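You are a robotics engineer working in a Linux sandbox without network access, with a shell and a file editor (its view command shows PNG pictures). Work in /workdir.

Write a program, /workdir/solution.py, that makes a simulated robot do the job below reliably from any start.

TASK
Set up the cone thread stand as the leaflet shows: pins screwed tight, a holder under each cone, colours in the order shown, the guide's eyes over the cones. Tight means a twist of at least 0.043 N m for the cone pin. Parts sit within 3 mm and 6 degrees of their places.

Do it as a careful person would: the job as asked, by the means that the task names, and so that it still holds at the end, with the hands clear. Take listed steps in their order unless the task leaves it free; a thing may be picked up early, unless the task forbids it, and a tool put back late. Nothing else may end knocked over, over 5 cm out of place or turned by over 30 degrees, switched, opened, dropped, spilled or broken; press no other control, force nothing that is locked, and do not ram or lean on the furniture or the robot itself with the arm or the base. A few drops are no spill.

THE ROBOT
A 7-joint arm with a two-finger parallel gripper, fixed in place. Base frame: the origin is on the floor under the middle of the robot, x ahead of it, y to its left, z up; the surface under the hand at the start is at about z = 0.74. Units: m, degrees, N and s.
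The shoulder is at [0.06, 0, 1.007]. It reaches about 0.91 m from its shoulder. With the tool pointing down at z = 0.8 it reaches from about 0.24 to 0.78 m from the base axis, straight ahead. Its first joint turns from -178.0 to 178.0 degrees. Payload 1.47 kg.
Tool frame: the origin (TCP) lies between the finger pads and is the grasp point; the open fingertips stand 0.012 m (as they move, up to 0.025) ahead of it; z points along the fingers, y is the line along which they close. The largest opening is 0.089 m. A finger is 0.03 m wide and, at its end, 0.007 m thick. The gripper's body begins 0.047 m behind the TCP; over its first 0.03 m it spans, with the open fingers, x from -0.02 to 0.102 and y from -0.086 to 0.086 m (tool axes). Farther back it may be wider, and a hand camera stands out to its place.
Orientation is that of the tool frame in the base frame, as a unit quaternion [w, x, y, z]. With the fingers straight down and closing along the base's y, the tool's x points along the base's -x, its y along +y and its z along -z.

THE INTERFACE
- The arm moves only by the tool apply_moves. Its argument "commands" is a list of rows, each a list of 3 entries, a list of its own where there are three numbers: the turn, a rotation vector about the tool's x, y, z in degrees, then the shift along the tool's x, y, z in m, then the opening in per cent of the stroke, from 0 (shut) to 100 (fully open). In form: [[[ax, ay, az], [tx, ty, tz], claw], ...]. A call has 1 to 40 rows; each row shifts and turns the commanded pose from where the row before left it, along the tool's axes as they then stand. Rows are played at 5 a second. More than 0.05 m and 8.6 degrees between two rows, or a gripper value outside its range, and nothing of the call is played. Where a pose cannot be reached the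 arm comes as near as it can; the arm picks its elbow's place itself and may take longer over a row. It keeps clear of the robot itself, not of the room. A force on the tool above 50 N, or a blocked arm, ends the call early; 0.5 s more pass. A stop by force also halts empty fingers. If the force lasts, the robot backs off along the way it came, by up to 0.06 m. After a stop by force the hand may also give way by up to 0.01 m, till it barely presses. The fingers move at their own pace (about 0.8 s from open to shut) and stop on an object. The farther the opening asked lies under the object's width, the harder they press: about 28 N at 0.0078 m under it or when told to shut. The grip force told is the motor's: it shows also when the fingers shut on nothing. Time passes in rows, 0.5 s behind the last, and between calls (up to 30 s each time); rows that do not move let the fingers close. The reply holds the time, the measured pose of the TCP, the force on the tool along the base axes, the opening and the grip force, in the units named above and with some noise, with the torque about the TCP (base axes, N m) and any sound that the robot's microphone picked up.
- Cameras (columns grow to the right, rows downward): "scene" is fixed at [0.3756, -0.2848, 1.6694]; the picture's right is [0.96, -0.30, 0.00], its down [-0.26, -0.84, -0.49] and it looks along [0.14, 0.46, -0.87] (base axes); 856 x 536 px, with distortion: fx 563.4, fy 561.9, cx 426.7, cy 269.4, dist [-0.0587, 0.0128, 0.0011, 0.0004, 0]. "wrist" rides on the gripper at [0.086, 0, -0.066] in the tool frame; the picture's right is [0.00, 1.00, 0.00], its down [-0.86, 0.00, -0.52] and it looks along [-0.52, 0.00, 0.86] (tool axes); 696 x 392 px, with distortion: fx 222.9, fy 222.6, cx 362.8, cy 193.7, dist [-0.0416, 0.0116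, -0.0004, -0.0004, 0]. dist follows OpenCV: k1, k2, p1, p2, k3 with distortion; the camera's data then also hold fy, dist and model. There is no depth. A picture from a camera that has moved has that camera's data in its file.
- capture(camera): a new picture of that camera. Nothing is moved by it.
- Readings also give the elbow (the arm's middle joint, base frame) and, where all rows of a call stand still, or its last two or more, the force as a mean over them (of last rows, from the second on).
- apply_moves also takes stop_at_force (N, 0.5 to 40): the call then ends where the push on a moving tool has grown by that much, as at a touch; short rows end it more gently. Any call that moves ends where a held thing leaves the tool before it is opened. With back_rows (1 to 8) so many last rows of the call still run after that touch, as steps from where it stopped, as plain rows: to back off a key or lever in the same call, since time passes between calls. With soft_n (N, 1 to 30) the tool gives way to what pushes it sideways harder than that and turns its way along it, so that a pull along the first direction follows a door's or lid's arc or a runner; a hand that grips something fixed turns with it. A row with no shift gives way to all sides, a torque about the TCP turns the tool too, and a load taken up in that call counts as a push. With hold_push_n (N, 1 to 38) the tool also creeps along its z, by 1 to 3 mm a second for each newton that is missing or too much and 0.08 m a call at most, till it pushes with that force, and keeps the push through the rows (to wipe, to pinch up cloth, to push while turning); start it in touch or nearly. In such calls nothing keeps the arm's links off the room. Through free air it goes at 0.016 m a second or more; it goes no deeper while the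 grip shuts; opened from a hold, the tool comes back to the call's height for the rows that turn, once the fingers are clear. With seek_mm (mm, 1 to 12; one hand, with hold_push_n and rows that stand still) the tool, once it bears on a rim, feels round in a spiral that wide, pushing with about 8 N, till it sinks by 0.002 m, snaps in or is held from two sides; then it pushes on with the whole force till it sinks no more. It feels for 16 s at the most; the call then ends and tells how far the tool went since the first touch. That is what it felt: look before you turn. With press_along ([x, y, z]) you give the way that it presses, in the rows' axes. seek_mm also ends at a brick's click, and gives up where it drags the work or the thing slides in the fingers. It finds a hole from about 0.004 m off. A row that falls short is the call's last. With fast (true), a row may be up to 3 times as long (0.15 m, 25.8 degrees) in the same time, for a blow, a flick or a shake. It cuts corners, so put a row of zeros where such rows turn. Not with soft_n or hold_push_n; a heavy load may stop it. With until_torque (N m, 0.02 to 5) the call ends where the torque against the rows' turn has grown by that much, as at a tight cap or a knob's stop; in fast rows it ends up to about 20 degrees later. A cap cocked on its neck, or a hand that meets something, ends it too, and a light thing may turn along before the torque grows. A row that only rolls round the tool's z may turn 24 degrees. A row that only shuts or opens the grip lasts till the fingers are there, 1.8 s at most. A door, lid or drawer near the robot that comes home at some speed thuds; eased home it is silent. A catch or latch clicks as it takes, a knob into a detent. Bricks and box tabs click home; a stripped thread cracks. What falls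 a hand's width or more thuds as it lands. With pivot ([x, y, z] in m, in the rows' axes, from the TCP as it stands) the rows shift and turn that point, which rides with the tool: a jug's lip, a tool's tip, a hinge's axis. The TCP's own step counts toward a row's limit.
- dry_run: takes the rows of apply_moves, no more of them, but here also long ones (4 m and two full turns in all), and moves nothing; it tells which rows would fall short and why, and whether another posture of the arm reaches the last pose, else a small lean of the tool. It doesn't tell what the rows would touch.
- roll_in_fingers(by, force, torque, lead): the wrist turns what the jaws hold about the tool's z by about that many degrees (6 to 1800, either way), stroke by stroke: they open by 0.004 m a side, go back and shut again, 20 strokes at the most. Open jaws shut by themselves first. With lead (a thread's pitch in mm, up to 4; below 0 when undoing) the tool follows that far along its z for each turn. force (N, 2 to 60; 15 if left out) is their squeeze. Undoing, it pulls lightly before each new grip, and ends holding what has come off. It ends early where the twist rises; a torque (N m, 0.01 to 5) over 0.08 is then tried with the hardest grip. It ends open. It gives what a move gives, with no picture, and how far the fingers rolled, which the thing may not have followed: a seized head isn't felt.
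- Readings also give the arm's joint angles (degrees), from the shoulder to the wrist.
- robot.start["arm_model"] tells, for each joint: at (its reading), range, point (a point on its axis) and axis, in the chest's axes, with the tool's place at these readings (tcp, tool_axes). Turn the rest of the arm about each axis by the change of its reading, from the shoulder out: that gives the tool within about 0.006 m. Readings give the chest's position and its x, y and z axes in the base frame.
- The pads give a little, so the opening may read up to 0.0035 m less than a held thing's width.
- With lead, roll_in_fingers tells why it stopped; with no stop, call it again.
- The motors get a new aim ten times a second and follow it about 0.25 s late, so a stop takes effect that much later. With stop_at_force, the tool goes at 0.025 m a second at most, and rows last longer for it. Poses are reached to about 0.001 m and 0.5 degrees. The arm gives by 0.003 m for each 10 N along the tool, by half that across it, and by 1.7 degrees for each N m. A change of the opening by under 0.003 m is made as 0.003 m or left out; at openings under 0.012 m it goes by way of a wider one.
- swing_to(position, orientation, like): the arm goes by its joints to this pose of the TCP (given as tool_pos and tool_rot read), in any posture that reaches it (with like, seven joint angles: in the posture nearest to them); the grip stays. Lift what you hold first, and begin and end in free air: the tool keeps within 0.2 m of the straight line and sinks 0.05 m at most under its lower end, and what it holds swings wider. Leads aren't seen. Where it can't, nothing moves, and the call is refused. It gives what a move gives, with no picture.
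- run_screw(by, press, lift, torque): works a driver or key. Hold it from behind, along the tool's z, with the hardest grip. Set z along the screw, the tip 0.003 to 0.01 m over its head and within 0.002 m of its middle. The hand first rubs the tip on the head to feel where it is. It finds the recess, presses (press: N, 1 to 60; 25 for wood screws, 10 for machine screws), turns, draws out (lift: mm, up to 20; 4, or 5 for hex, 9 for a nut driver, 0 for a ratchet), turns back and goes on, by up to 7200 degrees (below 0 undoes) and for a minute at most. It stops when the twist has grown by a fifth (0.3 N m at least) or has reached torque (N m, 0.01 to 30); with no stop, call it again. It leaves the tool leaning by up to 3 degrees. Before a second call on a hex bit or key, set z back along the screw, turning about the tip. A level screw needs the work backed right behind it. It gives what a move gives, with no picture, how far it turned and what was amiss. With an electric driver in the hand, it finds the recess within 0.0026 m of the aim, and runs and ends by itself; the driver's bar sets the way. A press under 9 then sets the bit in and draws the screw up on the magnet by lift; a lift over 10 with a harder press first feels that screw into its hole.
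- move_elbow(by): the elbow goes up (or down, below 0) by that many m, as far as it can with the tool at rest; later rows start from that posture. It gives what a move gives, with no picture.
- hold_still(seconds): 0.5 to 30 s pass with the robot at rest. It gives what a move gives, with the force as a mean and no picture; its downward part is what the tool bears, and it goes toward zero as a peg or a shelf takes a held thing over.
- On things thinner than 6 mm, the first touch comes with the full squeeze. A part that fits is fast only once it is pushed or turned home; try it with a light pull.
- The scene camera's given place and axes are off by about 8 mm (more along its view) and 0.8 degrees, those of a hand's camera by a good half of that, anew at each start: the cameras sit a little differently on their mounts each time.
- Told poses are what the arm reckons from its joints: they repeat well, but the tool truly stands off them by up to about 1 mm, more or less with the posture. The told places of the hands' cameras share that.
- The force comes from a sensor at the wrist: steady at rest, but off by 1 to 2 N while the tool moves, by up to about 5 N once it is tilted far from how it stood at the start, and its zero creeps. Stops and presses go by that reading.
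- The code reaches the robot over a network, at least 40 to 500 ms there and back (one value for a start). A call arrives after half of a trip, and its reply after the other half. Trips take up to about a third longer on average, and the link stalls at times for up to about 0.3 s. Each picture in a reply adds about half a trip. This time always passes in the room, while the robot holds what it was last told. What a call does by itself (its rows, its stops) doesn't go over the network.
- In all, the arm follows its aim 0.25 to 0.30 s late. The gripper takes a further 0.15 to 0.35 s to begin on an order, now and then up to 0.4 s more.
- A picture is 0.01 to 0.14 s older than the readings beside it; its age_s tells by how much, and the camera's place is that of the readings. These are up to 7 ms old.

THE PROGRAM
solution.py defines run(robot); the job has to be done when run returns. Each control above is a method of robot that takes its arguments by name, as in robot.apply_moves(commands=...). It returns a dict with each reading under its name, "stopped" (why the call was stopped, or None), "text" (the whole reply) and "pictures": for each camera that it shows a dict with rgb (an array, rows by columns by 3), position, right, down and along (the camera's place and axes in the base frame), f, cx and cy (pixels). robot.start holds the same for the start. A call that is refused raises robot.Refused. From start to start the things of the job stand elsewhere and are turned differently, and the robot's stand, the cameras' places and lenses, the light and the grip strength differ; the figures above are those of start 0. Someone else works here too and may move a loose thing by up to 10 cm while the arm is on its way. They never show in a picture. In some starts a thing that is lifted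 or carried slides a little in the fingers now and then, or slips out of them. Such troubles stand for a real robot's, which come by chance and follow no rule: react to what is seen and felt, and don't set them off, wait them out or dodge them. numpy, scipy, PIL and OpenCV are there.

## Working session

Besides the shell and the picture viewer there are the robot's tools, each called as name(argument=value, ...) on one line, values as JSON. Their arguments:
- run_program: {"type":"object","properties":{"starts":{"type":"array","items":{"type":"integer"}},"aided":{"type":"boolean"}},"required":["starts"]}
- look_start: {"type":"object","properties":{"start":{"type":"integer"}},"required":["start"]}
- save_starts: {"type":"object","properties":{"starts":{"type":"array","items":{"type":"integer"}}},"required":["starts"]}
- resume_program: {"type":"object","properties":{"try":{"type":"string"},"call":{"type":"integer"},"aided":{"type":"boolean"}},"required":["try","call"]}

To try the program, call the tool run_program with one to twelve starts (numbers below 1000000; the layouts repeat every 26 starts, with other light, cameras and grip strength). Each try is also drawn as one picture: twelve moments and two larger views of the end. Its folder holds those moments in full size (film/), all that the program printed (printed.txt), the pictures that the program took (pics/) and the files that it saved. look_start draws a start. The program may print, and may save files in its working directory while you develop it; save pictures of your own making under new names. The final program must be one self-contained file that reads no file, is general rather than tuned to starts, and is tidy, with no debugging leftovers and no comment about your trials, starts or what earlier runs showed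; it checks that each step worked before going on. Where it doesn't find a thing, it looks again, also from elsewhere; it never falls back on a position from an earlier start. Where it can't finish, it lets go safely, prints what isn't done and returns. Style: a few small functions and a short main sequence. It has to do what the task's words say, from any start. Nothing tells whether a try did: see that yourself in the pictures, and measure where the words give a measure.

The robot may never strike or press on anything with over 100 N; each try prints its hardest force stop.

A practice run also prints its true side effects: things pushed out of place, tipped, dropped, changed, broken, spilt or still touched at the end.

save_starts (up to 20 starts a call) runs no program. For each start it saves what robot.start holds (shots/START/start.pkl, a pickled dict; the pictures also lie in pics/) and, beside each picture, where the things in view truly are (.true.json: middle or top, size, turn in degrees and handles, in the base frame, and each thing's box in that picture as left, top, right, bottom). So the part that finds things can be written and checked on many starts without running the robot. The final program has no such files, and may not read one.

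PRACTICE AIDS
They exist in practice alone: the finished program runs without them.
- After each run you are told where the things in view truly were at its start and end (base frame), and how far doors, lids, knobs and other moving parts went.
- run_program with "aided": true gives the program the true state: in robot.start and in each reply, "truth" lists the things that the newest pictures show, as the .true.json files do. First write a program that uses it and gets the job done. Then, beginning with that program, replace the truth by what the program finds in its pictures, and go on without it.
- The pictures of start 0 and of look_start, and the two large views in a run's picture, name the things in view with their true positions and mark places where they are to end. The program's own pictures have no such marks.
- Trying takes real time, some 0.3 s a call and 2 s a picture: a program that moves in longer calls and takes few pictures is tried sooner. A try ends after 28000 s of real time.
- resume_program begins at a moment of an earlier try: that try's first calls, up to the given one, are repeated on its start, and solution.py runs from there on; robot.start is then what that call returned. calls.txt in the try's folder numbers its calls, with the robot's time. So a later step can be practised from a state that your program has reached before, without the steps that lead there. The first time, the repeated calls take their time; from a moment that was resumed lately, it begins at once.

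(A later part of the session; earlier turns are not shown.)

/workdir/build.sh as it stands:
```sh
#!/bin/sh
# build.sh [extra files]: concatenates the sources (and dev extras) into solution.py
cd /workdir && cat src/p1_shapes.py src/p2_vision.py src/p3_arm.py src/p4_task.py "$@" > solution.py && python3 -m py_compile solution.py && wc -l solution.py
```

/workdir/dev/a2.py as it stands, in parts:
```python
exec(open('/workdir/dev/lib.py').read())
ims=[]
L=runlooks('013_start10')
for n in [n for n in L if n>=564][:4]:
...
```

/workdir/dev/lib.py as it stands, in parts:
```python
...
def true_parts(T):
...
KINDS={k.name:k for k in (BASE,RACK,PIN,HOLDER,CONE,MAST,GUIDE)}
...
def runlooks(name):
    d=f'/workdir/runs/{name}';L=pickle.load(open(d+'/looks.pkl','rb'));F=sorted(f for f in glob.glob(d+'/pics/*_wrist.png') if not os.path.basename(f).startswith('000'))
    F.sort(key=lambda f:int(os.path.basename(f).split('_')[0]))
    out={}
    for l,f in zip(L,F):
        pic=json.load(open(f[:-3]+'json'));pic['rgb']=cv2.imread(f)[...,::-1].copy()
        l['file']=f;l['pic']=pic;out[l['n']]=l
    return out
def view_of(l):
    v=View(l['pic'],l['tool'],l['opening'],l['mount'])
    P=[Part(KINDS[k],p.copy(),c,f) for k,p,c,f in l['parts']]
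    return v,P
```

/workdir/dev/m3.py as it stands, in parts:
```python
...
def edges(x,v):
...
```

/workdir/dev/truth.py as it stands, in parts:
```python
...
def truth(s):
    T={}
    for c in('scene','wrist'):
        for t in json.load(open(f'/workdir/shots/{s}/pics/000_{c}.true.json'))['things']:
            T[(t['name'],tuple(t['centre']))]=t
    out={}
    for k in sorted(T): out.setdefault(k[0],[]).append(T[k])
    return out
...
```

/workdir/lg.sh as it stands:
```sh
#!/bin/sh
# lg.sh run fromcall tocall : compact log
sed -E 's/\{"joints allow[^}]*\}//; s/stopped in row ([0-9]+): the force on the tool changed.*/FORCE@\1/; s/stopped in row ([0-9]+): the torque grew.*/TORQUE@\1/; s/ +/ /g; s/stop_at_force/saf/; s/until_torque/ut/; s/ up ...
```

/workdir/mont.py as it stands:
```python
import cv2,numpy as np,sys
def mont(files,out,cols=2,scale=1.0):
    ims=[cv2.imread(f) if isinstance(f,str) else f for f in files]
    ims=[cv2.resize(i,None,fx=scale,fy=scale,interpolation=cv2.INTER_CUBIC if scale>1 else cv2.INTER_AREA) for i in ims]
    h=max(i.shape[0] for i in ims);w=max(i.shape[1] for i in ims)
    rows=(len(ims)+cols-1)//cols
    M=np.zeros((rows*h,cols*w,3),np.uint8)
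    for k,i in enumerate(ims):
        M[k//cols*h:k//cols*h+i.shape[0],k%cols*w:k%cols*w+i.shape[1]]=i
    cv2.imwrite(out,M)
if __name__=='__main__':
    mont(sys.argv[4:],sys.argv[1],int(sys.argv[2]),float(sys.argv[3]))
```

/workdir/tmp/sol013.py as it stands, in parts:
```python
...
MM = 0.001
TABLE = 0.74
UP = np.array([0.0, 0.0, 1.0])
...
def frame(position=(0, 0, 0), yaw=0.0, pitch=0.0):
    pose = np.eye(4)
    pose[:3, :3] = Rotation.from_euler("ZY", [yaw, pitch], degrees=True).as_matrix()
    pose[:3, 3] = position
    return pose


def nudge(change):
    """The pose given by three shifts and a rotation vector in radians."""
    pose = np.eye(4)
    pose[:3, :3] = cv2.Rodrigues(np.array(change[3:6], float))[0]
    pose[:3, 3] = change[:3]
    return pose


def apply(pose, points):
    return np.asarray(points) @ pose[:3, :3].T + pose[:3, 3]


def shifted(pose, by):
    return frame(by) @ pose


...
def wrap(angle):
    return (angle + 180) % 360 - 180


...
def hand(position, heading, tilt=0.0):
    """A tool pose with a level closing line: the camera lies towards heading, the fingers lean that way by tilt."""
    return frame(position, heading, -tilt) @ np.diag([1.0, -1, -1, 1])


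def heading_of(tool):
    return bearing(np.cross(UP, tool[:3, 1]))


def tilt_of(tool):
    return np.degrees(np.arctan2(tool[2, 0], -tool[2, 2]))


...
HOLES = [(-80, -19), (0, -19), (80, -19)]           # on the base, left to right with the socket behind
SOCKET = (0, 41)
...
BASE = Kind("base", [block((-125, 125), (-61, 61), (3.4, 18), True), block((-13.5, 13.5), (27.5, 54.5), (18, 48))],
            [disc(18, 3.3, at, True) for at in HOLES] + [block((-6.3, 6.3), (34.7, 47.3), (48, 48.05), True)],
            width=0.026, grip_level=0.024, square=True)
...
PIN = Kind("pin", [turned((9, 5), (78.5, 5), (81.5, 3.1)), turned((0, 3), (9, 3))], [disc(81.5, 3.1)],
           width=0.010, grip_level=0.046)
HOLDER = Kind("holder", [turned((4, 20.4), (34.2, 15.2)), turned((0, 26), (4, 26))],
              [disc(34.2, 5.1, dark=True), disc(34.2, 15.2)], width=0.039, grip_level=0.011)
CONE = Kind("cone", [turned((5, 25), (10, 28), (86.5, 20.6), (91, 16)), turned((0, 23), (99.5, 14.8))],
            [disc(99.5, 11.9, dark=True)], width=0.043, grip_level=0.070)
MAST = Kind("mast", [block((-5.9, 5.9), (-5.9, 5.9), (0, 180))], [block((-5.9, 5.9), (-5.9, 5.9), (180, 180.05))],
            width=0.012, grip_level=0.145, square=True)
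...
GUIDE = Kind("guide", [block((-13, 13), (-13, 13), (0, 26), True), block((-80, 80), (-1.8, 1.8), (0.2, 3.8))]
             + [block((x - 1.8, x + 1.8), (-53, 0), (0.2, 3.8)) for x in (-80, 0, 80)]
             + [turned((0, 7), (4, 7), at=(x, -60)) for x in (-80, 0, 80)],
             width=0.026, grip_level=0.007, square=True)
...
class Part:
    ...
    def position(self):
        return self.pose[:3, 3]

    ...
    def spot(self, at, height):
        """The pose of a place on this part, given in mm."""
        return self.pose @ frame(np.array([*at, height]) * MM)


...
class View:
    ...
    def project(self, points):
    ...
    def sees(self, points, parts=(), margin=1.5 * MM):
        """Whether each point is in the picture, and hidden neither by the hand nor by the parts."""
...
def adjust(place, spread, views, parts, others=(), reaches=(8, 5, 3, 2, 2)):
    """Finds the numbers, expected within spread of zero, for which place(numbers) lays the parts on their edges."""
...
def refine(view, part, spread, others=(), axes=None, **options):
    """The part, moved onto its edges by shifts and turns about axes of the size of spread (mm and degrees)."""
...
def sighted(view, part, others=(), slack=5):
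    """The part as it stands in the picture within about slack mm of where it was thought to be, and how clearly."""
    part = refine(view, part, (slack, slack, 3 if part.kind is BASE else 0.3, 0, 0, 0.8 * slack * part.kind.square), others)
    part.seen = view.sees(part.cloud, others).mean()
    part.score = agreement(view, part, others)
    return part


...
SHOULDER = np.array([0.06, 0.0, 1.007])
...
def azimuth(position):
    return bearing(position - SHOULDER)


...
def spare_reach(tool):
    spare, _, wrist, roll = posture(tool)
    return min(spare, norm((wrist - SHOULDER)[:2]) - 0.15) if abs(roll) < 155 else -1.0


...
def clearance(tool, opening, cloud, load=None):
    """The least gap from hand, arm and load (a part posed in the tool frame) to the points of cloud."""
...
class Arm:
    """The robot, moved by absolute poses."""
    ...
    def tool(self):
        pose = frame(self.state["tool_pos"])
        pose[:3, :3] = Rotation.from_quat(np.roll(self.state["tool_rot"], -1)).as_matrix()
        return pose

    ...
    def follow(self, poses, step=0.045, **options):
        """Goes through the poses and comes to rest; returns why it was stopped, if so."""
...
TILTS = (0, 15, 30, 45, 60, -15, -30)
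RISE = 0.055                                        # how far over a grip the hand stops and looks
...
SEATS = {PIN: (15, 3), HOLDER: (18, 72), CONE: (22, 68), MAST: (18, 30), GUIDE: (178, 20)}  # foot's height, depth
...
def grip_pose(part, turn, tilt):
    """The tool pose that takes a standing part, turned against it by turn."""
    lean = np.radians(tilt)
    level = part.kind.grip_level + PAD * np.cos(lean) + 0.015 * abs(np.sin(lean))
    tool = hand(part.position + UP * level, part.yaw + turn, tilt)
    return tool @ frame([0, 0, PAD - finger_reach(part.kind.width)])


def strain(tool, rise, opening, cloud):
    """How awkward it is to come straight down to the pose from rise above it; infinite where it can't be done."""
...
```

```bash
cd /workdir && cat > dev/c1.py <<'E'
exec(open('/workdir/dev/lib.py').read())
def calib(VP,base,mount,reaches=(4,3,2,2)):
    base=replace(base);start=frame([*base.position[:2],TABLE],base.yaw)
    views=[v for v,_ in VP]
    def place(change):
        base.pose=start@nudge([*change[6:9],0,0,change[9]])
        for v in views: v.mount=mount@nudge(change)
    adjust(place,[6*MM]*3+[.015]*3+[15*MM,15*MM,1*MM,.03],views,[base],[p for p in VP[-1][1] if p.kind is not BASE and not p.fitted and p.kind is not PIN],reaches=reaches)
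    return views[0].mount,base
def ms(m): return f"{m[:3,3]*1e3} {np.degrees(Rotation.from_matrix(m[:3,:3]).as_rotvec())}"
np.set_printoptions(precision=2,suppress=True,linewidth=200)
for s in sys.argv[1:]:
    L=runlooks('013_start'+s);ns=sorted(L);VP=[view_of(L[n]) for n in ns]
    m4=L[ns[9]]['mount'];P=VP[9][1];base=P[0]
    T=[t for t in L[ns[7]]['truth'] if 'base' in t['name']][0]
    print('start',s,T['centre'],T['yaw'])
    print(' 4 ',ms(m4),base.position*1e3)
    vs=[(v,P) for v,_ in VP[:9]]
    m9,b=calib(vs,base,m4);print(' 9 ',ms(m9),b.position*1e3)
    vs2=vs+[(v,P) for v,_ in VP[9:15]]
    m15,b=calib(vs2,base,m4);print(' 15',ms(m15),b.position*1e3)
    for tag,m in (('4',m4),('9',m9),('15',m15)):
        E=[]
        for n,(v,Q) in list(zip(ns,VP))[9:]:
            v.mount=m;l=L[n];held=[Part(KINDS[l['load'][0]],v.tool@l['load'][1])] if l['load'] else []
            b=sighted(v,Q[[p.kind for p in Q].index(BASE)],[p for p in Q if p.kind is not BASE]+held)
            t=[t for t in l['truth'] if 'base' in t['name']]
            if t and b.seen>.3 and b.score>.5 and norm(v.tool[:2,3]-b.position[:2])<.12:E.append(np.r_[(b.position[:2]-t[0]['centre'][:2])*1e3,(b.position[2]-TABLE)*1e3])
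        E=np.array(E);print('  ',tag,len(E),'mean',E.mean(0),'sd',E.std(0),'max',abs(E-E.mean(0)).max(0))
E
OMP_NUM_THREADS=1 python3 dev/c1.py 10 2 6 & OMP_NUM_THREADS=1 python3 dev/c1.py 1 5 9 > tmp/o2; wait; cat tmp/o2
```

```text
start 10 [0.521, 0.313, 0.764] -97.0
 4  [1.7  0.91 7.24] [-0.21  0.21  0.06] [521.12 314.03 740.18]
 9  [0.98 1.5  8.22] [-0.01  0.51 -0.5 ] [521.13 314.09 739.41]
 15 [0.82 0.49 8.56] [-0.14  0.51 -0.5 ] [521.13 313.94 738.97]
   4 33 mean [0.42 1.02 0.41] sd [0.85 0.79 0.26] max [1.87 2.07 0.8 ]
   9 33 mean [ 0.55  0.73 -0.49] sd [0.39 0.29 0.26] max [0.94 0.66 0.68]
   15 33 mean [ 0.63  0.9  -0.95] sd [0.39 0.2  0.28] max [0.71 0.46 0.59]
start 2 [0.212, 0.625, 0.764] 133.0
 4  [ 0.12 -3.47 -9.84] [0.06 0.03 0.03] [210.92 625.62 739.82]
 9  [ 0.2  -3.61 -8.34] [ 0.19  0.09 -0.26] [210.91 625.61 738.11]
 15 [-0.14 -4.86 -7.35] [ 0.07  0.13 -0.27] [210.99 625.95 737.24]
   4 11 mean [-0.88  1.21  0.26] sd [0.22 0.23 0.28] max [0.42 0.41 0.38]
   9 11 mean [-0.92  0.95 -1.29] sd [0.17 0.3  0.21] max [0.26 0.6  0.36]
   15 11 mean [-0.95  1.02 -2.59] sd [0.22 0.12 0.26] max [0.36 0.23 0.36]
start 6 [0.261, 0.448, 0.764] 39.0
 4  [ 6.64 -0.9  -2.08] [-0.28 -0.17  0.13] [262.31 447.93 739.96]
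 9  [ 5.99 -0.26 -0.96] [-0.07 -0.05  0.1 ] [262.35 447.93 739.02]
 15 [ 5.2  -0.78 -0.54] [-0.13  0.05  0.11] [262.49 448.02 738.94]
   4 4 mean [ 1.68 -0.07  0.51] sd [0.86 0.34 0.11] max [1.01 0.37 0.14]
   9 4 mean [ 1.56  0.05 -0.57] sd [0.3  0.5  0.07] max [0.39 0.55 0.1 ]
   15 4 mean [ 1.51  0.06 -1.08] sd [0.08 0.09 0.07] max [0.14 0.12 0.11]
start 1 [0.659, 0.291, 0.764] 168.0
 4  [ -1.52   3.13 -10.25] [-0.08 -0.08 -0.01] [657.99 291.13 739.7 ]
 9  [-2.39  3.87 -9.49] [ 0.1   0.22 -0.52] [657.98 291.13 739.29]
 15 [-2.6   2.73 -8.96] [-0.03  0.25 -0.51] [658.13 291.05 738.65]
   4 31 mean [-0.93  0.55  0.08] sd [0.75 0.74 0.65] max [3.53 1.32 2.82]
   9 31 mean [-0.69  0.24 -0.62] sd [0.7  0.37 0.54] max [3.02 1.02 2.6 ]
   15 31 mean [-0.58  0.44 -1.33] sd [0.73 0.26 0.57] max [3.36 0.67 2.8 ]
start 5 [0.611, 0.219, 0.764] 84.0
 4  [-0.28 -0.75  0.88] [-0.5   0.43  0.17] [610.16 218.08 740.05]
 9  [ 0.2  -0.81  2.34] [-0.36  0.4  -0.03] [610.16 218.07 738.54]
 15 [-0.12 -1.44  2.61] [-0.43  0.43 -0.04] [610.29 218.16 738.31]
   4 14 mean [-0.62 -0.81  0.38] sd [0.28 0.19 0.37] max [0.42 0.47 0.81]
   9 14 mean [-0.51 -0.9  -1.08] sd [0.14 0.19 0.25] max [0.26 0.4  0.53]
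   15 14 mean [-0.55 -0.84 -1.51] sd [0.13 0.17 0.32] max [0.24 0.36 0.72]
start 9 [0.596, 0.384, 0.764] 179.0
 4  [-1.2  -6.47 -3.59] [-0.5  -0.1   0.17] [597.42 384.37 740.05]
 9  [-2.09 -5.88 -2.39] [-0.29  0.25 -0.51] [597.29 384.36 738.9 ]
 15 [-2.3  -6.17 -2.3 ] [-0.35  0.27 -0.51] [597.29 384.31 739.17]
   4 9 mean [0.45 0.91 0.72] sd [0.27 0.74 0.33] max [0.52 1.06 0.45]
   9 9 mean [ 0.96  0.22 -0.76] sd [0.52 0.34 0.22] max [0.82 0.67 0.41]
   15 9 mean [ 0.88  0.26 -0.83] sd [0.49 0.33 0.19] max [0.73 0.67 0.37]
```

```bash
cd /workdir && for s in 1 2 5 9 10; do echo "start $s"; ./lg.sh 013_start$s 0 700 250 | awk '/ fit /{name=$4; sub(/\[.*/,"",name)} / seat /{on=1;printf "\n %s:",name; g=$0; sub(/.*seat /,"",g); printf " %s", g} /let_go|TROUBLE/{on=0} on&&/saf|seek/{s=$0; sub(/.*\} \[/,"[",s); sub(/ h.*/,"",s); printf " | %s%s", ($0~/seek/?"S":""), s}' | cut -c1-230; echo; done
cat > dev/e_peck.py <<'E'


def run(robot):
    arm = Arm(robot); arm.claw = 0
    robot.capture(camera='wrist')
    def tr():
        return [(t['name'][-5:], t['centre'], t['yaw'], t['tilt']) for t in arm.state.get('truth', []) if t['name'] in ('thread guide', 'square mast')]
    top = 0.9765
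    def peck(x, y, h=-7.3, t=30.1):
        tool = hand([x * MM, y * MM, top + 0.002], h, t)
        arm.follow([tool]); arm.follow([tool])
        a = arm.tool[:3, 3] * 1e3
        arm.follow([shifted(arm.tool, -UP * 0.012)], step=0.002, stop_at_force=4)
        print(x, y, h, t, a.round(1), (arm.tool[:3, 3] * 1e3).round(1), round(heading_of(arm.tool), 1), round(tilt_of(arm.tool), 1), arm.state['ft_force'], 'IN' if arm.tool[2, 3] < 0.97 else '', tr(), flush=True)
        p = arm.tool; p[2, 3] = top + 0.003
        arm.follow([p], step=0.004)
    for y in (306, 307, 308, 309):
        for x in (553.5, 554.5, 555.5, 556.5):
            peck(x, y)
E
./build.sh dev/e_peck.py
```

```text
start 1

 pin: [737.4 290.4 830.1] h32.4 t15.1 0.003 | [736.9 290.7 829.2]
 pin: [662.1 308.3 827. ] h77.5 t0.1 0.003 | [662.3 308.1 827.4]
 pin: [580.5 322.2 829.3] h46.9 t15.1 0.003 | [580.8 321.9 830. ]
 holder: [735.8 291.2 797.1] h16.7 t14.3 0.072 | [736. 291.1 866. ] | S[735.6 290.2 796.8]
 holder: [660.8 305.2 796.3] h77.3 t14.8 0.072 | [661. 305. 830.2] | S[660.8 304.8 796.3]
 holder: [580.2 324. 796.1] h32.3 t14.8 0.072 | [580.8 324.3 866.1] | S[579.9 323.8 796.1]
 creamcone: [736.1 291.2 858.7] h17.5 t15.2 0.068 | [737.3 291. 859.5]
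 purplecone: [661.6 308.9 855.1] h17.0 t0.4 0.068 | [662.7 309.1 855.6]
 orangecone: [582.7 325.5 855.3] h16.8 t0.0 0.068 | [584. 326.2 856.8]
 mast: [639.2 254.3 933.6] h-12.5 t30.1 0.030 | [640.4 253.3 932.5]
 guide: [647.8 247.1 952.3] h77.6 t14.9 0.020 | [648.4 247.8 953.6]

start 2

 pin: [280.2 580.6 826.3] h72.8 t0.2 0.003 | [280.3 580.2 826.3]
 pin: [226. 638.9 827.1] h43.0 t0.2 0.003 | [226. 638.8 826.9]

start 5

 pin: [620.4 136.9 826.4] h8.3 t0.0 0.003 | [620.3 137. 826.4]
 pin: [629.5 216.7 827.1] h-6.4 t-0.3 0.003 | [628.9 216.9 826.5]
 pin: [635.1 292.8 831.2] h38.2 t14.9 0.003 | [634.6 292.7 830.2]

start 9

 pin: [675.6 399. 830.4] h73.4 t15.3 0.003 | [675.8 398.9 829.6]
 pin: [597.7 403.1 826.9] h43.0 t0.1 0.003 | [598. 403.3 826.7]

start 10

 pin: [513.1 394.4 825. ] h-8.0 t-0.8 0.003 | [512.8 394.5 826.6] | S[512.3 394.7 826. ]
 pin: [502.9 315. 826.8] h-7.9 t0.5 0.003 | [503.1 314.9 827.1]
 pin: [490.1 232.9 829.8] h52.6 t15.1 0.003 | [489.7 232.3 830. ]
 holder: [509.5 392.8 796.5] h37.1 t15.2 0.072 | [509.3 392.1 796.7]
 holder: [498. 314.1 796.1] h22.3 t15.1 0.072 | [497.9 314.2 865.2] | S[497.9 313.4 796.2]
 holder: [489.3 234.8 796.8] h22.3 t14.6 0.072 | [489.8 234.6 796.9]
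 creamcone: [508.8 394.6 857.7] h7.2 t15.2 0.068 | [508.8 394.6 858.6]
 purplecone: [501.8 314.6 854.6] h52.2 t0.2 0.068 | [502.3 315.5 855.9]
 orangecone: [491.5 234.9 854.6] h51.9 t0.2 0.068 | [491.8 235.4 856. ]
 mast: [557.7 309.3 932.4] h-8.7 t15.3 0.030 | [558.1 309.2 931.9]
 guide: [554.5 310.2 955.8] h-7.3 t31.0 0.020 | [555. 310.8 975.1] | S[554.2 312.1 974.7] | [554.9 309.7 975.1] | S[556.7 310.3 974.6] | [554.5 309.7 974.8] | S[555.7 309. 974.7]
 guide: [554.5 310.1 956.2] h-6.9 t31.5 0.020 | [554.3 310.6 974.7] | S[552.9 310.1 974.7] | [554.6 310.7 974.9] | S[557.2 310.6 974.6] | [554.8 309.3 974.7] | S[555.1 310.6 974.7]
 guide: [554.5 309.7 955.7] h-6.9 t31.7 0.020 | [555.4 310.8 974.6] | S[553.6 309.3 974.5] | [554.1 309.7 974.5] | S[553.4 307.2 974.5] | [555.1 309.5 974.5] | S[556.1 310.5 974.7]

1012 solution.py
```

resume_program(try="013_start10", call=574, aided=true)

```text
start 10: the program ran to its end; ended at 1314 s after 65 calls; force stops 0; side effects: cone guide is still touched; picture: runs/016_start10/film.png
truly, at the start (base frame, m): cone stand base middle [0.521, 0.313, 0.764], turned -97.0 degrees; cone holder middle [0.667, 0.064, 0.757], turned -153.0 degrees; thread cone middle [0.675, 0.384, 0.79], turned 78.0 degrees; cone holder middle [0.662, 0.285, 0.757], turned -83.0 degrees; thread cone middle [0.434, 0.12, 0.79], turned -102.0 degrees; cone holder middle [0.493, 0.031, 0.757], turned -6.0 degrees; thread cone middle [0.394, 0.313, 0.79], turned -84.0 degrees; square mast middle [0.6, 0.475, 0.834], turned -90.0 degrees; thread guide middle [0.543, 0.621, 0.753], turned -16.0 degrees; cone pin middle [0.46, 0.475, 0.784], turned -90.0 degrees; cone pin middle [0.505, 0.475, 0.784], turned -90.0 degrees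; cone pin middle [0.55, 0.475, 0.784], turned -90.0 degrees
truly, at the end (base frame, m): cone stand base middle [0.52, 0.313, 0.764], turned -97.0 degrees; cone holder middle [0.502, 0.316, 0.775], turned -129.0 degrees; thread cone middle [0.512, 0.396, 0.812], turned 25.0 degrees; cone holder middle [0.511, 0.395, 0.775], turned -74.0 degrees; thread cone middle [0.502, 0.317, 0.812], turned -50.0 degrees; cone holder middle [0.492, 0.236, 0.775], turned -45.0 degrees; thread cone middle [0.492, 0.237, 0.812], turned -31.0 degrees; square mast middle [0.561, 0.308, 0.848], turned -98.0 degrees; thread guide middle [0.537, 0.313, 0.955], turned -97.0 degrees; cone stand leaflet middle [0.879, 0.274, 0.873], turned -91.0 degrees
truly, parts that move: pink mailer right inner wall turns from 90 (shut) to 0 (open) degrees: 0 at the start, 0 to 0 on the way, 0 at the end
, 0)]
555.5 306 -7.3 30.1 [556.1 306.2 978.5] [556.2 306.5 974.7] -7.5 30.2 [0.8, -0.1, 0.0]  [(' mast', [0.561, 0.308, 0.848], -98.0, 0), ('guide', [0.537, 0.309, 0.951], -97.0, 0)]
556.5 306 -7.3 30.1 [556.4 305.6 978.4] [556.7 306.2 974.6] -7.5 30.2 [0.6, -0.4, 0.1]  [(' mast', [0.561, 0.308, 0.848], -98.0, 0), ('guide', [0.537, 0.309, 0.951], -97.0, 0)]
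553.5 307 -7.3 30.1 [553.5 307.1 978.8] [553.7 306.8 967.1] -7.3 29.9 [0.8, 0.1, -0.5] IN [(' mast', [0.561, 0.307, 0.848], -98.0, 0), ('guide', [0.534, 0.31, 0.943], -97.0, 0)]
554.5 307 -7.3 30.1 [554.7 306.4 977.6] [554.2 306.8 965.7] -7.2 30.3 [0.8, 0.0, -0.7] IN [(' mast', [0.561, 0.307, 0.848], -98.0, 0), ('guide', [0.535, 0.31, 0.942], -97.0, 0)]
555.5 307 -7.3 30.1 [555.6 306.4 978.4] [555.1 307.3 966. ] -7.3 29.9 [0.7, 0.0, -0.6] IN [(' mast', [0.561, 0.308, 0.848], -98.0, 0), ('guide', [0.536, 0.31, 0.942], -97.0, 0)]
556.5 307 -7.3 30.1 [556.5 307.2 978.2] [556.4 307.3 974.9] -7.5 30.2 [1.0, -0.2, 0.2]  [(' mast', [0.561, 0.308, 0.848], -98.0, 0), ('guide', [0.537, 0.31, 0.951], -97.0, 0)]
553.5 308 -7.3 30.1 [553.3 308.6 978.3] [553.6 308.5 965.9] -7.1 30.0 [0.9, -0.2, -0.6] IN [(' mast', [0.561, 0.308, 0.848], -98.0, 0), ('guide', [0.534, 0.312, 0.942], -97.0, 0)]
554.5 308 -7.3 30.1 [554.4 307.6 977.9] [554.2 307.6 965.5] -7.5 30.2 [1.0, 0.1, -0.5] IN [(' mast', [0.561, 0.308, 0.848], -98.0, 0), ('guide', [0.535, 0.311, 0.942], -97.0, 0)]
555.5 308 -7.3 30.1 [556.  308.1 978.8] [556.3 308.3 974.7] -7.1 30.0 [0.8, -0.2, -0.2]  [(' mast', [0.561, 0.308, 0.848], -98.0, 0), ('guide', [0.537, 0.311, 0.951], -97.0, 0)]
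556.5 308 -7.3 30.1 [556.1 308.4 978.9] [556.8 308.  974.7] -7.5 30.2 [0.7, 0.1, -0.1]  [(' mast', [0.561, 0.308, 0.848], -98.0, 0), ('guide', [0.538, 0.311, 0.951], -97.0, 0)]
553.5 309 -7.3 30.1 [553.5 309.2 978.7] [552.8 309.1 965.9] -7.5 30.2 [0.7, -0.1, -0.4] IN [(' mast', [0.561, 0.308, 0.848], -98.0, 0), ('guide', [0.533, 0.312, 0.942], -97.0, 0)]
554.5 309 -7.3 30.1 [555.1 308.6 978.9] [554.3 308.6 966.7] -7.5 30.2 [0.9, -0.2, -0.8] IN [(' mast', [0.561, 0.308, 0.848], -98.0, 0), ('guide', [0.535, 0.311, 0.943], -97.0, 0)]
555.5 309 -7.3 30.1 [555.4 309.1 978.3] [555.3 309.2 966. ] -7.5 30.2 [0.9, 0.0, -0.7] IN [(' mast', [0.562, 0.308, 0.848], -98.0, 0), ('guide', [0.536, 0.312, 0.942], -97.0, 0)]
556.5 309 -7.3 30.1 [556.6 309.5 978.5] [557.2 310.3 974.8] -7.0 30.0 [0.7, -0.2, 0.2]  [(' mast', [0.561, 0.308, 0.848], -98.0, 0), ('guide', [0.538, 0.313, 0.951], -97.0, 0)]
```

```bash
cd /workdir && cat dev/p1.py dev/truth.py; for s in 1 2 4 5 6 7 9 10; do ./lg.sh 013_start$s 0 700 250 | awk '/ fit /{name=$4; sub(/\[.*/,"",name)} / aim /&&!got{pick=prev;got=1} /let_go/&&got{printf "%s %.1f  ", name, last-pick; got=0} / \. /{s=$0; sub(/^[^[]*\[ ?/,"",s); split(s,a,/[] ]+/); prev=last; last=a[3]}'; echo; done; ./lg.sh 013_start10 30 36 250 | grep seek; grep seek runs/013_start10/log.txt | head -2 | cut -c1-400
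```

```text
from lib import *
from truth import truth
for s in map(int,sys.argv[1:]):
    P=true_parts([t for l in truth(s).values() for t in l]);b=[p for p in P if p.kind is BASE][0];o=f'{s:2d}';t0=time.time()
    cl=lambda *w:np.vstack([p.cloud for p in P if p not in w])
    r=[p for p in P if p.kind is RACK][0]
    for k,ats in((PIN,HOLES),(HOLDER,HOLES),(CONE,HOLES),(MAST,[SOCKET]),(GUIDE,[SOCKET])):
        L=[p for p in P if p.kind is k];L.sort(key=lambda p:(inv(r.pose)@p.pose)[0,3]);o+=' '+k.name[0].upper()
        for p,at in zip(L,ats):
            lv,d=SEATS[k];g=[b.spot(at,lv)@frame(yaw=t) for t in range(0,360,{GUIDE:360,MAST:90}.get(k,15))]
            c,turn,tilt=best_grip(p,g,(d+18)*MM,cl(p));o+=f' {c:.1f}/{tilt}';p.pose=g[0]
            if k is PIN:st=best_stroke(p,cl(p));o+=f'[{st[0]},{st[2]:.0f}]'
    print(o,f't{time.time()-t0:.0f}',flush=True)
import json,pickle,numpy as np
def truth(s):
    T={}
    for c in('scene','wrist'):
        for t in json.load(open(f'/workdir/shots/{s}/pics/000_{c}.true.json'))['things']:
            T[(t['name'],tuple(t['centre']))]=t
    out={}
    for k in sorted(T): out.setdefault(k[0],[]).append(T[k])
    return out
def loc(t,x,y):
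    a=np.radians(t['yaw']);return np.array(t['centre'][:2])+[x*np.cos(a)-y*np.sin(a),x*np.sin(a)+y*np.cos(a)]
pin 11.0  pin 11.4  pin 11.2  holder 18.0  holder 17.8  holder 17.4  creamcone 22.2  purplecone 21.5  orangecone 22.3  mast 14.0  guide 177.9  
pin 11.1  pin 11.4  
pin 11.0  
pin 11.2  pin 11.1  pin 11.0  
pin 11.5  
pin 11.0  
pin 11.0  pin 11.1  
pin 10.7  pin 11.1  pin 11.1  holder 18.4  holder 18.1  holder 18.0  creamcone 21.7  purplecone 22.1  orangecone 21.8  mast 13.6  
 90.1 #33 . 5 {'seek_mm': 2} [512.3 394.7 826. ] h-8.0 t0.1 F [-0.9 -5.5 7.9] M-0.020 w9.9 J3 13 J7 56 {'the tool went since the first touch': [-0.0006, 0.0003, -0.0005]}
  90.1 #33     . apply 5 {'seek_mm': 2} [512.3 394.7 826. ] h-8.0 t0.1 F [-0.9 -5.5  7.9] M-0.020 w9.9 J3 13 J7 56  {'the tool went since the first touch': [-0.0006, 0.0003, -0.0005]}
1003.2 #484     . apply 5 {'seek_mm': 2} [497.9 313.4 796.2] h22.5 t15.2 F [0.4 0.  0.1] M0.010 w38.0 J3 -4 J7 20 stopped in row 5: it sank and bears again, or is held from two sides; the commanded pose is now the measured one {'the tool went since the first touch': [-0.001, -0.0011, -0.0688], 'stopped in row 5': 'it sank and bears again, or is held from two sides; the commanded pose is now the me
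```

```bash
cd /workdir && cat > dev/p2.py <<'E'
from lib import *
from truth import truth
for s in map(int,sys.argv[1:]):
    P=true_parts([t for l in truth(s).values() for t in l]);b=[p for p in P if p.kind is BASE][0]
    for k,ats in((PIN,HOLES),(HOLDER,HOLES),(CONE,HOLES),(MAST,[SOCKET])):
        for p,at in zip([p for p in P if p.kind is k],ats):p.pose=b.spot(at,SEATS[k][0])
    g=[p for p in P if p.kind is GUIDE][0];cl=np.vstack([p.cloud for p in P if p is not g]);goal=b.spot(SOCKET,178)
    def feas(pose,rise): return {(t,ti) for t in range(0,360,90) for ti in TILTS if strain(grip_pose(Part(GUIDE,pose),t,ti),rise,.054,cl)<np.inf}
    A=feas(g.pose,RISE);B=feas(goal,.038)
    M=[feas(goal@frame(yaw=y),RISE) for y in(90,180,270)]
    mid=g.spot((0,-26),0)
    Tn=[feas(mid@frame(yaw=y)@frame([0,.026,0]),RISE) for y in range(30,360,30)]
    print(s,f'r{norm((g.position-SHOULDER)[:2]):.2f} R{norm((goal[:3,3]-SHOULDER)[:2]):.2f}',sorted(A&B),'| mast',[int(bool(A&m)and bool(B&m)) for m in M],'| turn',[int(bool(A&m)and bool(B&m)) for m in Tn])
    if len(A&B)<2:print('    A',sorted(A),'B',sorted(B))
E
cd dev; OMP_NUM_THREADS=1 python3 p2.py $(seq 0 12) > ../tmp/o1 & OMP_NUM_THREADS=1 python3 p2.py $(seq 13 25) > ../tmp/o2; wait; cat ../tmp/o1 ../tmp/o2 | cut -c1-260
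```

```text
0 r0.78 R0.62 [(90, 30), (90, 45), (90, 60), (180, 30), (180, 45), (180, 60)] | mast [1, 1, 1] | turn [1, 1, 1, 0, 0, 0, 0, 1, 1, 1, 1]
1 r0.60 R0.64 [(270, 15), (270, 30)] | mast [1, 1, 1] | turn [0, 1, 1, 1, 1, 1, 1, 1, 1, 1, 1]
2 r0.54 R0.61 [(0, 15), (0, 30), (0, 45), (0, 60), (90, 15), (270, 15), (270, 30), (270, 45), (270, 60)] | mast [1, 1, 1] | turn [1, 1, 1, 1, 1, 1, 1, 1, 1, 1, 1]
3 r0.84 R0.63 [] | mast [0, 1, 1] | turn [0, 0, 0, 0, 0, 0, 0, 0, 0, 0, 0]
    A [(270, 45)] B [(0, -30), (0, -15), (0, 0), (0, 15), (90, 0), (90, 15), (90, 30), (90, 45), (90, 60), (180, -15), (180, 0), (180, 15), (180, 30), (180, 45), (180, 60), (270, -30), (270, -15), (270, 0)]
4 r0.74 R0.54 [(0, 15), (0, 30), (90, 15), (90, 30), (90, 45)] | mast [1, 1, 1] | turn [1, 1, 1, 1, 0, 0, 0, 1, 1, 1, 1]
5 r0.78 R0.56 [(180, 30), (180, 45)] | mast [1, 1, 0] | turn [1, 0, 0, 0, 0, 0, 0, 0, 1, 1, 1]
6 r0.66 R0.51 [(0, 15), (0, 30), (0, 45), (0, 60), (90, 15), (90, 30), (180, 15)] | mast [1, 1, 1] | turn [1, 1, 1, 1, 1, 1, 1, 1, 1, 1, 1]
7 r0.64 R0.58 [(0, 15), (0, 30), (0, 45), (90, 15), (90, 30), (90, 45), (180, 15)] | mast [1, 1, 1] | turn [1, 1, 1, 1, 1, 1, 1, 1, 1, 1, 1]
8 r0.84 R0.57 [(180, 45), (180, 60)] | mast [1, 0, 1] | turn [1, 0, 0, 0, 0, 0, 0, 0, 0, 0, 0]
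9 r0.77 R0.64 [(270, 15), (270, 30), (270, 45), (270, 60)] | mast [0, 1, 1] | turn [1, 1, 1, 0, 0, 0, 0, 0, 0, 0, 0]
10 r0.81 R0.59 [(90, 30), (90, 45)] | mast [1, 0, 0] | turn [1, 0, 0, 0, 0, 0, 0, 0, 0, 1, 1]
11 r0.60 R0.51 [(0, 15), (0, 30), (0, 45), (180, 15), (180, 30), (180, 45), (180, 60)] | mast [1, 1, 1] | turn [1, 1, 1, 1, 1, 1, 1, 1, 1, 1, 1]
12 r0.76 R0.46 [(0, 15), (0, 30), (0, 45)] | mast [1, 1, 1] | turn [1, 0, 0, 0, 0, 0, 0, 0, 0, 1, 1]
13 r0.79 R0.62 [(180, 30), (180, 45)] | mast [0, 0, 1] | turn [1, 0, 0, 0, 0, 0, 0, 0, 0, 1, 1]
14 r0.34 R0.57 [(0, 15), (0, 30), (90, 15), (90, 30), (180, 15), (180, 30), (180, 45)] | mast [1, 1, 1] | turn [1, 1, 1, 1, 1, 1, 1, 1, 1, 1, 1]
15 r0.77 R0.69 [] | mast [1, 0, 1] | turn [0, 1, 0, 0, 0, 0, 0, 0, 0, 0, 0]
    A [(0, 45), (270, 15), (270, 30), (270, 45), (270, 60)] B [(0, -30), (90, 15), (90, 30), (90, 45), (90, 60), (180, 30), (180, 45), (180, 60)]
16 r0.70 R0.52 [(0, 15), (0, 30), (0, 45), (270, 15), (270, 30), (270, 45), (270, 60)] | mast [1, 1, 1] | turn [1, 1, 1, 0, 0, 0, 0, 1, 1, 1, 1]
17 r0.81 R0.58 [(0, 45), (270, 45), (270, 60)] | mast [1, 1, 1] | turn [1, 1, 0, 0, 0, 0, 0, 0, 0, 1, 1]
18 r0.80 R0.63 [(180, 30)] | mast [0, 1, 1] | turn [1, 0, 0, 0, 0, 0, 0, 0, 0, 0, 0]
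    A [(180, 30), (180, 45), (180, 60)] B [(0, -30), (0, -15), (0, 0), (0, 15), (0, 30), (0, 45), (0, 60), (90, 0), (90, 15), (90, 30), (90, 45), (90, 60), (180, -30), (180, -15), (180, 0), (180, 15), (180, 30)]
19 r0.67 R0.64 [(0, 15), (180, 15), (180, 30), (180, 45), (180, 60)] | mast [1, 1, 1] | turn [1, 1, 1, 1, 0, 1, 1, 1, 1, 1, 1]
20 r0.66 R0.54 [(0, 15), (0, 30), (0, 45), (0, 60), (90, 15)] | mast [1, 1, 1] | turn [1, 1, 1, 1, 1, 1, 1, 1, 1, 1, 1]
21 r0.84 R0.66 [] | mast [0, 0, 0] | turn [0, 0, 0, 0, 0, 0, 0, 0, 0, 0, 0]
    A [] B [(0, 0), (0, 15), (0, 30), (0, 45), (0, 60), (90, 0), (90, 15), (90, 30), (90, 45), (90, 60), (180, -30), (180, -15), (180, 0), (270, -30), (270, -15), (270, 0)]
22 r0.72 R0.56 [(0, 15), (0, 30), (0, 45), (0, 60), (90, 15), (90, 30), (90, 45)] | mast [1, 1, 1] | turn [1, 1, 1, 1, 1, 1, 0, 1, 1, 1, 1]
23 r0.66 R0.58 [(90, 15), (90, 30), (90, 45), (90, 60), (180, 15), (180, 30), (180, 45)] | mast [1, 1, 1] | turn [1, 1, 1, 1, 1, 1, 1, 1, 1, 1, 1]
24 r0.54 R0.48 [(0, 15), (0, 30), (0, 45), (0, 60), (90, 15), (90, 30), (90, 45), (90, 60)] | mast [1, 1, 1] | turn [1, 1, 1, 1, 1, 1, 1, 1, 1, 1, 1]
25 r0.69 R0.59 [(0, 15), (0, 30), (0, 45), (0, 60)] | mast [1, 1, 1] | turn [1, 1, 1, 0, 0, 0, 0, 1, 1, 1, 1]
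```

```bash
cd /workdir && cat > dev/p3.py <<'E'
from lib import *
from truth import truth
for s in map(int,sys.argv[1:]):
    P=true_parts([t for l in truth(s).values() for t in l]);b=[p for p in P if p.kind is BASE][0]
    for k,ats in((PIN,HOLES),(HOLDER,HOLES),(CONE,HOLES),(MAST,[SOCKET])):
        for p,at in zip([p for p in P if p.kind is k],ats):p.pose=b.spot(at,SEATS[k][0])
    g=[p for p in P if p.kind is GUIDE][0];cl=np.vstack([p.cloud for p in P if p is not g]);goal=b.spot(SOCKET,178)
    print(s,g.position,g.yaw,azimuth(g.position),b.position)
    for t in range(0,360,90):
        if abs(wrap(g.yaw+t-azimuth(g.position)))>80:continue
        for sk in (-20,-10,0,10,20):
            print(t,sk,round(wrap(g.yaw+t+sk-azimuth(g.position))),[f"{ti}:{spare_reach(grip_pose(g,t+sk,ti))*1e3:.0f},{spare_reach(shifted(grip_pose(g,t+sk,ti),UP*RISE))*1e3:.0f},{clearance(grip_pose(g,t+sk,ti),.054,cl)*1e3:.0f}" for ti in(30,38,45,52,60,68)])
E
cd dev; OMP_NUM_THREADS=1 python3 p3.py 21 3
```

```text
21 [0.663 0.581 0.74 ] 179.0 43.9330220888268 [0.628 0.31  0.74 ]
180 -20 -65 ['30:-67,-67,34', '38:-60,-59,38', '45:-56,-54,40', '52:-55,-50,39', '60:-55,-48,37', '68:-58,-49,29']
180 -10 -55 ['30:-47,-47,34', '38:-36,-34,34', '45:-29,-25,31', '52:-24,-19,28', '60:-21,-14,24', '68:-22,-12,21']
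180 0 -45 ['30:-30,-29,29', '38:-15,-12,27', '45:-5,-1,23', '52:0,6,21', '60:4,11,17', '68:5,13,11']
180 10 -35 ['30:-16,-14,24', '38:1,5,22', '45:11,16,20', '52:15,22,16', '60:18,27,14', '68:21,30,8']
180 20 -25 ['30:-5,-3,23', '38:13,17,21', '45:21,28,19', '52:19,29,15', '60:22,30,11', '68:29,38,7']
270 -20 25 ['30:-5,-3,24', '38:13,17,21', '45:20,28,-2', '52:19,29,-16', '60:22,31,-21', '68:29,37,-17']
270 -10 35 ['30:-16,-14,11', '38:1,4,3', '45:10,16,-16', '52:15,22,-38', '60:18,26,-57', '68:21,30,-55']
270 0 45 ['30:-30,-29,1', '38:-15,-13,-19', '45:-5,-1,-31', '52:0,6,-43', '60:3,10,-57', '68:4,13,-58']
270 10 55 ['30:-47,-47,-6', '38:-36,-34,-30', '45:-29,-26,-51', '52:-24,-19,-67', '60:-22,-14,-72', '68:-22,-13,-66']
270 20 65 ['30:-67,-67,-9', '38:-61,-59,-34', '45:-57,-54,-56', '52:-55,-50,-74', '60:-55,-49,-62', '68:-58,-50,-47']
3 [0.618 0.626 0.74 ] 176.0 48.25949667090621 [0.572 0.304 0.74 ]
180 -20 -72 ['30:-84,-85,34', '38:-81,-80,38', '45:-80,-78,40', '52:-81,-77,39', '60:-84,-78,37', '68:-88,-80,29']
180 -10 -62 ['30:-63,-63,34', '38:-55,-54,38', '45:-50,-47,40', '52:-48,-43,39', '60:-47,-40,37', '68:-49,-40,29']
180 0 -52 ['30:-44,-43,34', '38:-32,-30,38', '45:-24,-20,40', '52:-18,-13,39', '60:-15,-7,37', '68:-15,-5,29']
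180 10 -42 ['30:-27,-26,34', '38:-12,-9,38', '45:-1,2,40', '52:4,10,39', '60:7,14,37', '68:8,17,29']
180 20 -32 ['30:-14,-12,34', '38:3,7,38', '45:12,18,40', '52:17,24,36', '60:19,28,31', '68:23,32,25']
270 -20 18 ['30:-1,1,34', '38:18,23,33', '45:23,32,26', '52:7,22,17', '60:26,36,-9', '68:28,41,-34']
270 -10 28 ['30:-9,-7,34', '38:9,12,34', '45:17,24,26', '52:19,28,11', '60:21,30,-24', '68:26,35,-57']
270 0 38 ['30:-21,-20,34', '38:-4,-1,26', '45:5,10,16', '52:11,17,6', '60:14,22,-16', '68:16,25,-44']
270 10 48 ['30:-36,-35,34', '38:-22,-20,27', '45:-13,-9,8', '52:-6,-0,-12', '60:-2,4,-34', '68:-1,6,-56']
270 20 58 ['30:-54,-54,34', '38:-44,-42,32', '45:-38,-34,15', '52:-34,-29,-3', '60:-32,-25,-23', '68:-33,-24,-37']
```

look_start(start=21)

```text
t: 0.0
tool_pos: [0.4188, 0.2848, 1.0336]
tool_rot: [0.002, 0.0, 1.0, -0.001]
ft_force: [0.0, 0.0, 0.0]
moment: [0.0, 0.0, 0.0]
grip_width: 0.089
finger_force: 0.0
joint angles: [38.3, -4.1, 0.2, 110.6, -0.2, 73.4, -141.4]
elbow: [0.084, 0.0199, 1.3032]
chest position: [-0.0001, 0.0002, 1.0071]
chest axes: [[1.0, 0.0004, 0.0], [-0.0004, 1.0, 0.0], [0.0, 0.0, 1.0]]
pictures: runs/017_start21/pics/000_scene.png, runs/017_start21/pics/000_wrist.png
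```

```bash
cd /workdir && cat > dev/c2.py <<'E'
exec(open('/workdir/dev/lib.py').read())
B=[0.]
def misfit(view,pose,edges):
    points,pixels,normals=edges[:3]
    return ((view.project(apply(pose,points))-pixels)*normals).sum(1)+B[0]*edges[4]
def calib(views,P,mount,zs,bs,reaches=(4,3,2,2)):
    base=replace(P[0]);start=frame([*base.position[:2],TABLE],base.yaw)
    def place(change):
        base.pose=start@nudge([*change[6:9],0,0,change[9]]);B[0]=change[10]
        for v in views: v.mount=mount@nudge(change)
    adjust(place,[6*MM]*3+[.015]*3+[15*MM,15*MM,zs,.03,bs],views,[base],P[1:],reaches=reaches)
    return views[0].mount,base
def ms(m): return f"{m[:3,3]*1e3} {np.degrees(Rotation.from_matrix(m[:3,:3]).as_rotvec())}"
np.set_printoptions(precision=2,suppress=True,linewidth=200)
for s in sys.argv[1:]:
    L=runlooks('013_start'+s);ns=sorted(L);VP=[view_of(L[n]) for n in ns]
    m4=L[ns[9]]['mount'];P=VP[9][1]
    print('start',s)
    for tag,zs,bs,zv in(('zfree',1e-3,1e-9,3),('zfix',1e-9,1e-9,0),('zfix+b',1e-9,.5,0),('zfree+b',1e-3,.5,3)):
        m,b=calib([v for v,_ in VP[:9]],P,m4,zs,bs);E=[];H=[];R=[]
        for n,(v,Q) in list(zip(ns,VP))[9:]:
            v.mount=m;l=L[n];held=[Part(KINDS[l['load'][0]],v.tool@l['load'][1])] if l['load'] else []
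            b0=Part(BASE,b.pose);o=[p for p in Q if p.kind is not BASE]+held
            if norm(v.tool[:2,3]-b0.position[:2])<.12:
                b1=refine(v,b0,(5,5,zv,0,0,4),o);t=[t for t in l['truth'] if 'base' in t['name']]
                if t and v.sees(b1.cloud,o).mean()>.3:E.append(np.r_[(b1.position[:2]-t[0]['centre'][:2])*1e3])
            if held:
                h=replace(held[0]);lp=l['load'][1].copy();lp[1,3]=0;h.pose=v.tool@lp
                h=refine(v,h,(2,2,.1,0,0,0),Q,v.tool);H.append((inv(v.tool)@h.pose)[1,3]*1e3)
        E=np.array(E);print(f'  {tag:8}',ms(m),f'z{b.position[2]*1e3:.1f} b{B[0]:.2f} sd',E.std(0),'held y',np.mean(H).round(2),np.std(H).round(2))
E
OMP_NUM_THREADS=1 python3 dev/c2.py 10 2 6 7 & OMP_NUM_THREADS=1 python3 dev/c2.py 1 5 9 4 > tmp/o2; wait; cat tmp/o2
```

```text
start 10
  zfree    [0.98 1.5  8.22] [-0.01  0.51 -0.5 ] z739.4 b-0.00 sd [0.39 0.29] held y -0.69 0.21
  zfix     [0.94 1.93 7.74] [ 0.02  0.51 -0.49] z740.0 b-0.00 sd [0.42 0.35] held y -0.69 0.25
  zfix+b   [0.95 1.55 7.99] [-0.03  0.52 -0.5 ] z740.0 b-0.10 sd [0.37 0.33] held y -0.67 0.24
  zfree+b  [0.97 1.21 8.4 ] [-0.05  0.51 -0.5 ] z739.5 b-0.10 sd [0.37 0.27] held y -0.69 0.21
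start 2
  zfree    [ 0.2  -3.61 -8.34] [ 0.19  0.09 -0.26] z738.1 b-0.00 sd [0.16 0.33] held y -0.37 0.43
  zfix     [ 0.54 -1.71 -9.73] [ 0.36  0.02 -0.21] z740.0 b-0.00 sd [0.34 0.68] held y -0.79 0.12
  zfix+b   [ 0.9  -2.36 -8.88] [ 0.3  -0.04 -0.25] z740.0 b-0.24 sd [0.19 0.57] held y -0.52 0.11
  zfree+b  [ 0.57 -4.22 -7.48] [ 0.13  0.03 -0.3 ] z738.1 b-0.24 sd [0.23 0.31] held y 1.04 0.91
start 6
  zfree    [ 5.99 -0.26 -0.96] [-0.07 -0.05  0.1 ] z739.0 b-0.00 sd [0.3 0.5] held y 1.93 0.0
  zfix     [ 6.14  0.66 -1.68] [ 0.01 -0.08  0.12] z740.0 b-0.00 sd [0.11 0.66] held y 1.91 0.0
  zfix+b   [ 6.17 -0.03 -1.16] [-0.08 -0.08  0.09] z740.0 b-0.18 sd [0.32 0.55] held y 1.98 0.0
  zfree+b  [ 6.06 -0.45 -0.82] [-0.12 -0.06  0.09] z739.5 b-0.16 sd [0.4  0.46] held y 1.95 0.0
start 7
  zfree    [ -4.28   6.07 -14.25] [ 0.42 -0.14  0.37] z738.9 b-0.00 sd [0.49 0.13] held y 0.68 0.0
  zfix     [ -4.29   6.82 -15.12] [ 0.47 -0.14  0.37] z740.0 b-0.00 sd [0.58 0.09] held y 0.69 0.0
  zfix+b   [ -4.28   6.64 -15.02] [ 0.45 -0.14  0.37] z740.0 b-0.04 sd [0.52 0.09] held y 0.68 0.0
  zfree+b  [ -4.28   6.01 -14.22] [ 0.42 -0.14  0.37] z739.0 b-0.02 sd [0.46 0.13] held y 0.68 0.0
start 1
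  zfree    [-2.39  3.87 -9.49] [ 0.1   0.22 -0.52] z739.3 b-0.00 sd [0.7  0.37] held y -0.08 0.61
  zfix     [ -2.37   4.43 -10.1 ] [ 0.14  0.22 -0.53] z740.0 b-0.00 sd [0.48 0.43] held y -0.05 0.62
  zfix+b   [-2.38  4.18 -9.95] [ 0.11  0.22 -0.52] z740.0 b-0.07 sd [0.44 0.38] held y -0.08 0.62
  zfree+b  [-2.4   3.55 -9.28] [ 0.06  0.22 -0.52] z739.2 b-0.08 sd [0.71 0.33] held y -0.1 0.61
start 5
  zfree    [ 0.2  -0.81  2.34] [-0.36  0.4  -0.03] z738.5 b-0.00 sd [0.14 0.19] held y 0.81 0.23
  zfix     [0.09 0.28 1.11] [-0.28  0.42 -0.03] z740.0 b-0.00 sd [0.31 0.27] held y 0.67 0.2
  zfix+b   [ 0.11 -0.38  1.52] [-0.37  0.42 -0.03] z740.0 b-0.17 sd [0.07 0.16] held y 0.7 0.22
  zfree+b  [ 0.21 -1.34  2.68] [-0.43  0.4  -0.04] z738.6 b-0.16 sd [0.14 0.18] held y 0.88 0.22
start 9
  zfree    [-2.09 -5.88 -2.39] [-0.29  0.25 -0.51] z738.9 b-0.00 sd [0.52 0.34] held y 0.61 0.28
  zfix     [-2.06 -5.   -3.37] [-0.22  0.24 -0.51] z740.0 b-0.00 sd [0.43 0.29] held y 0.74 0.25
  zfix+b   [-2.07 -5.32 -3.16] [-0.26  0.24 -0.52] z740.0 b-0.13 sd [0.42 0.28] held y 0.65 0.3
  zfree+b  [-2.1  -6.23 -2.12] [-0.33  0.25 -0.51] z738.9 b-0.13 sd [0.53 0.38] held y 0.63 0.29
start 4
  zfree    [ 4.94 -3.21 -4.59] [ 0.83  0.46 -0.24] z738.6 b-0.00 sd [0.44 0.05] held y 0.78 0.0
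  zfix     [ 4.91 -2.31 -5.7 ] [ 0.88  0.47 -0.24] z740.0 b-0.00 sd [0.48 0.11] held y 0.66 0.0
  zfix+b   [ 4.91 -3.21 -5.13] [ 0.75  0.47 -0.24] z740.0 b-0.21 sd [0.27 0.2 ] held y 0.68 0.0
  zfree+b  [ 4.93 -3.73 -4.41] [ 0.73  0.46 -0.24] z739.1 b-0.19 sd [0.32 0.09] held y 0.75 0.0
```

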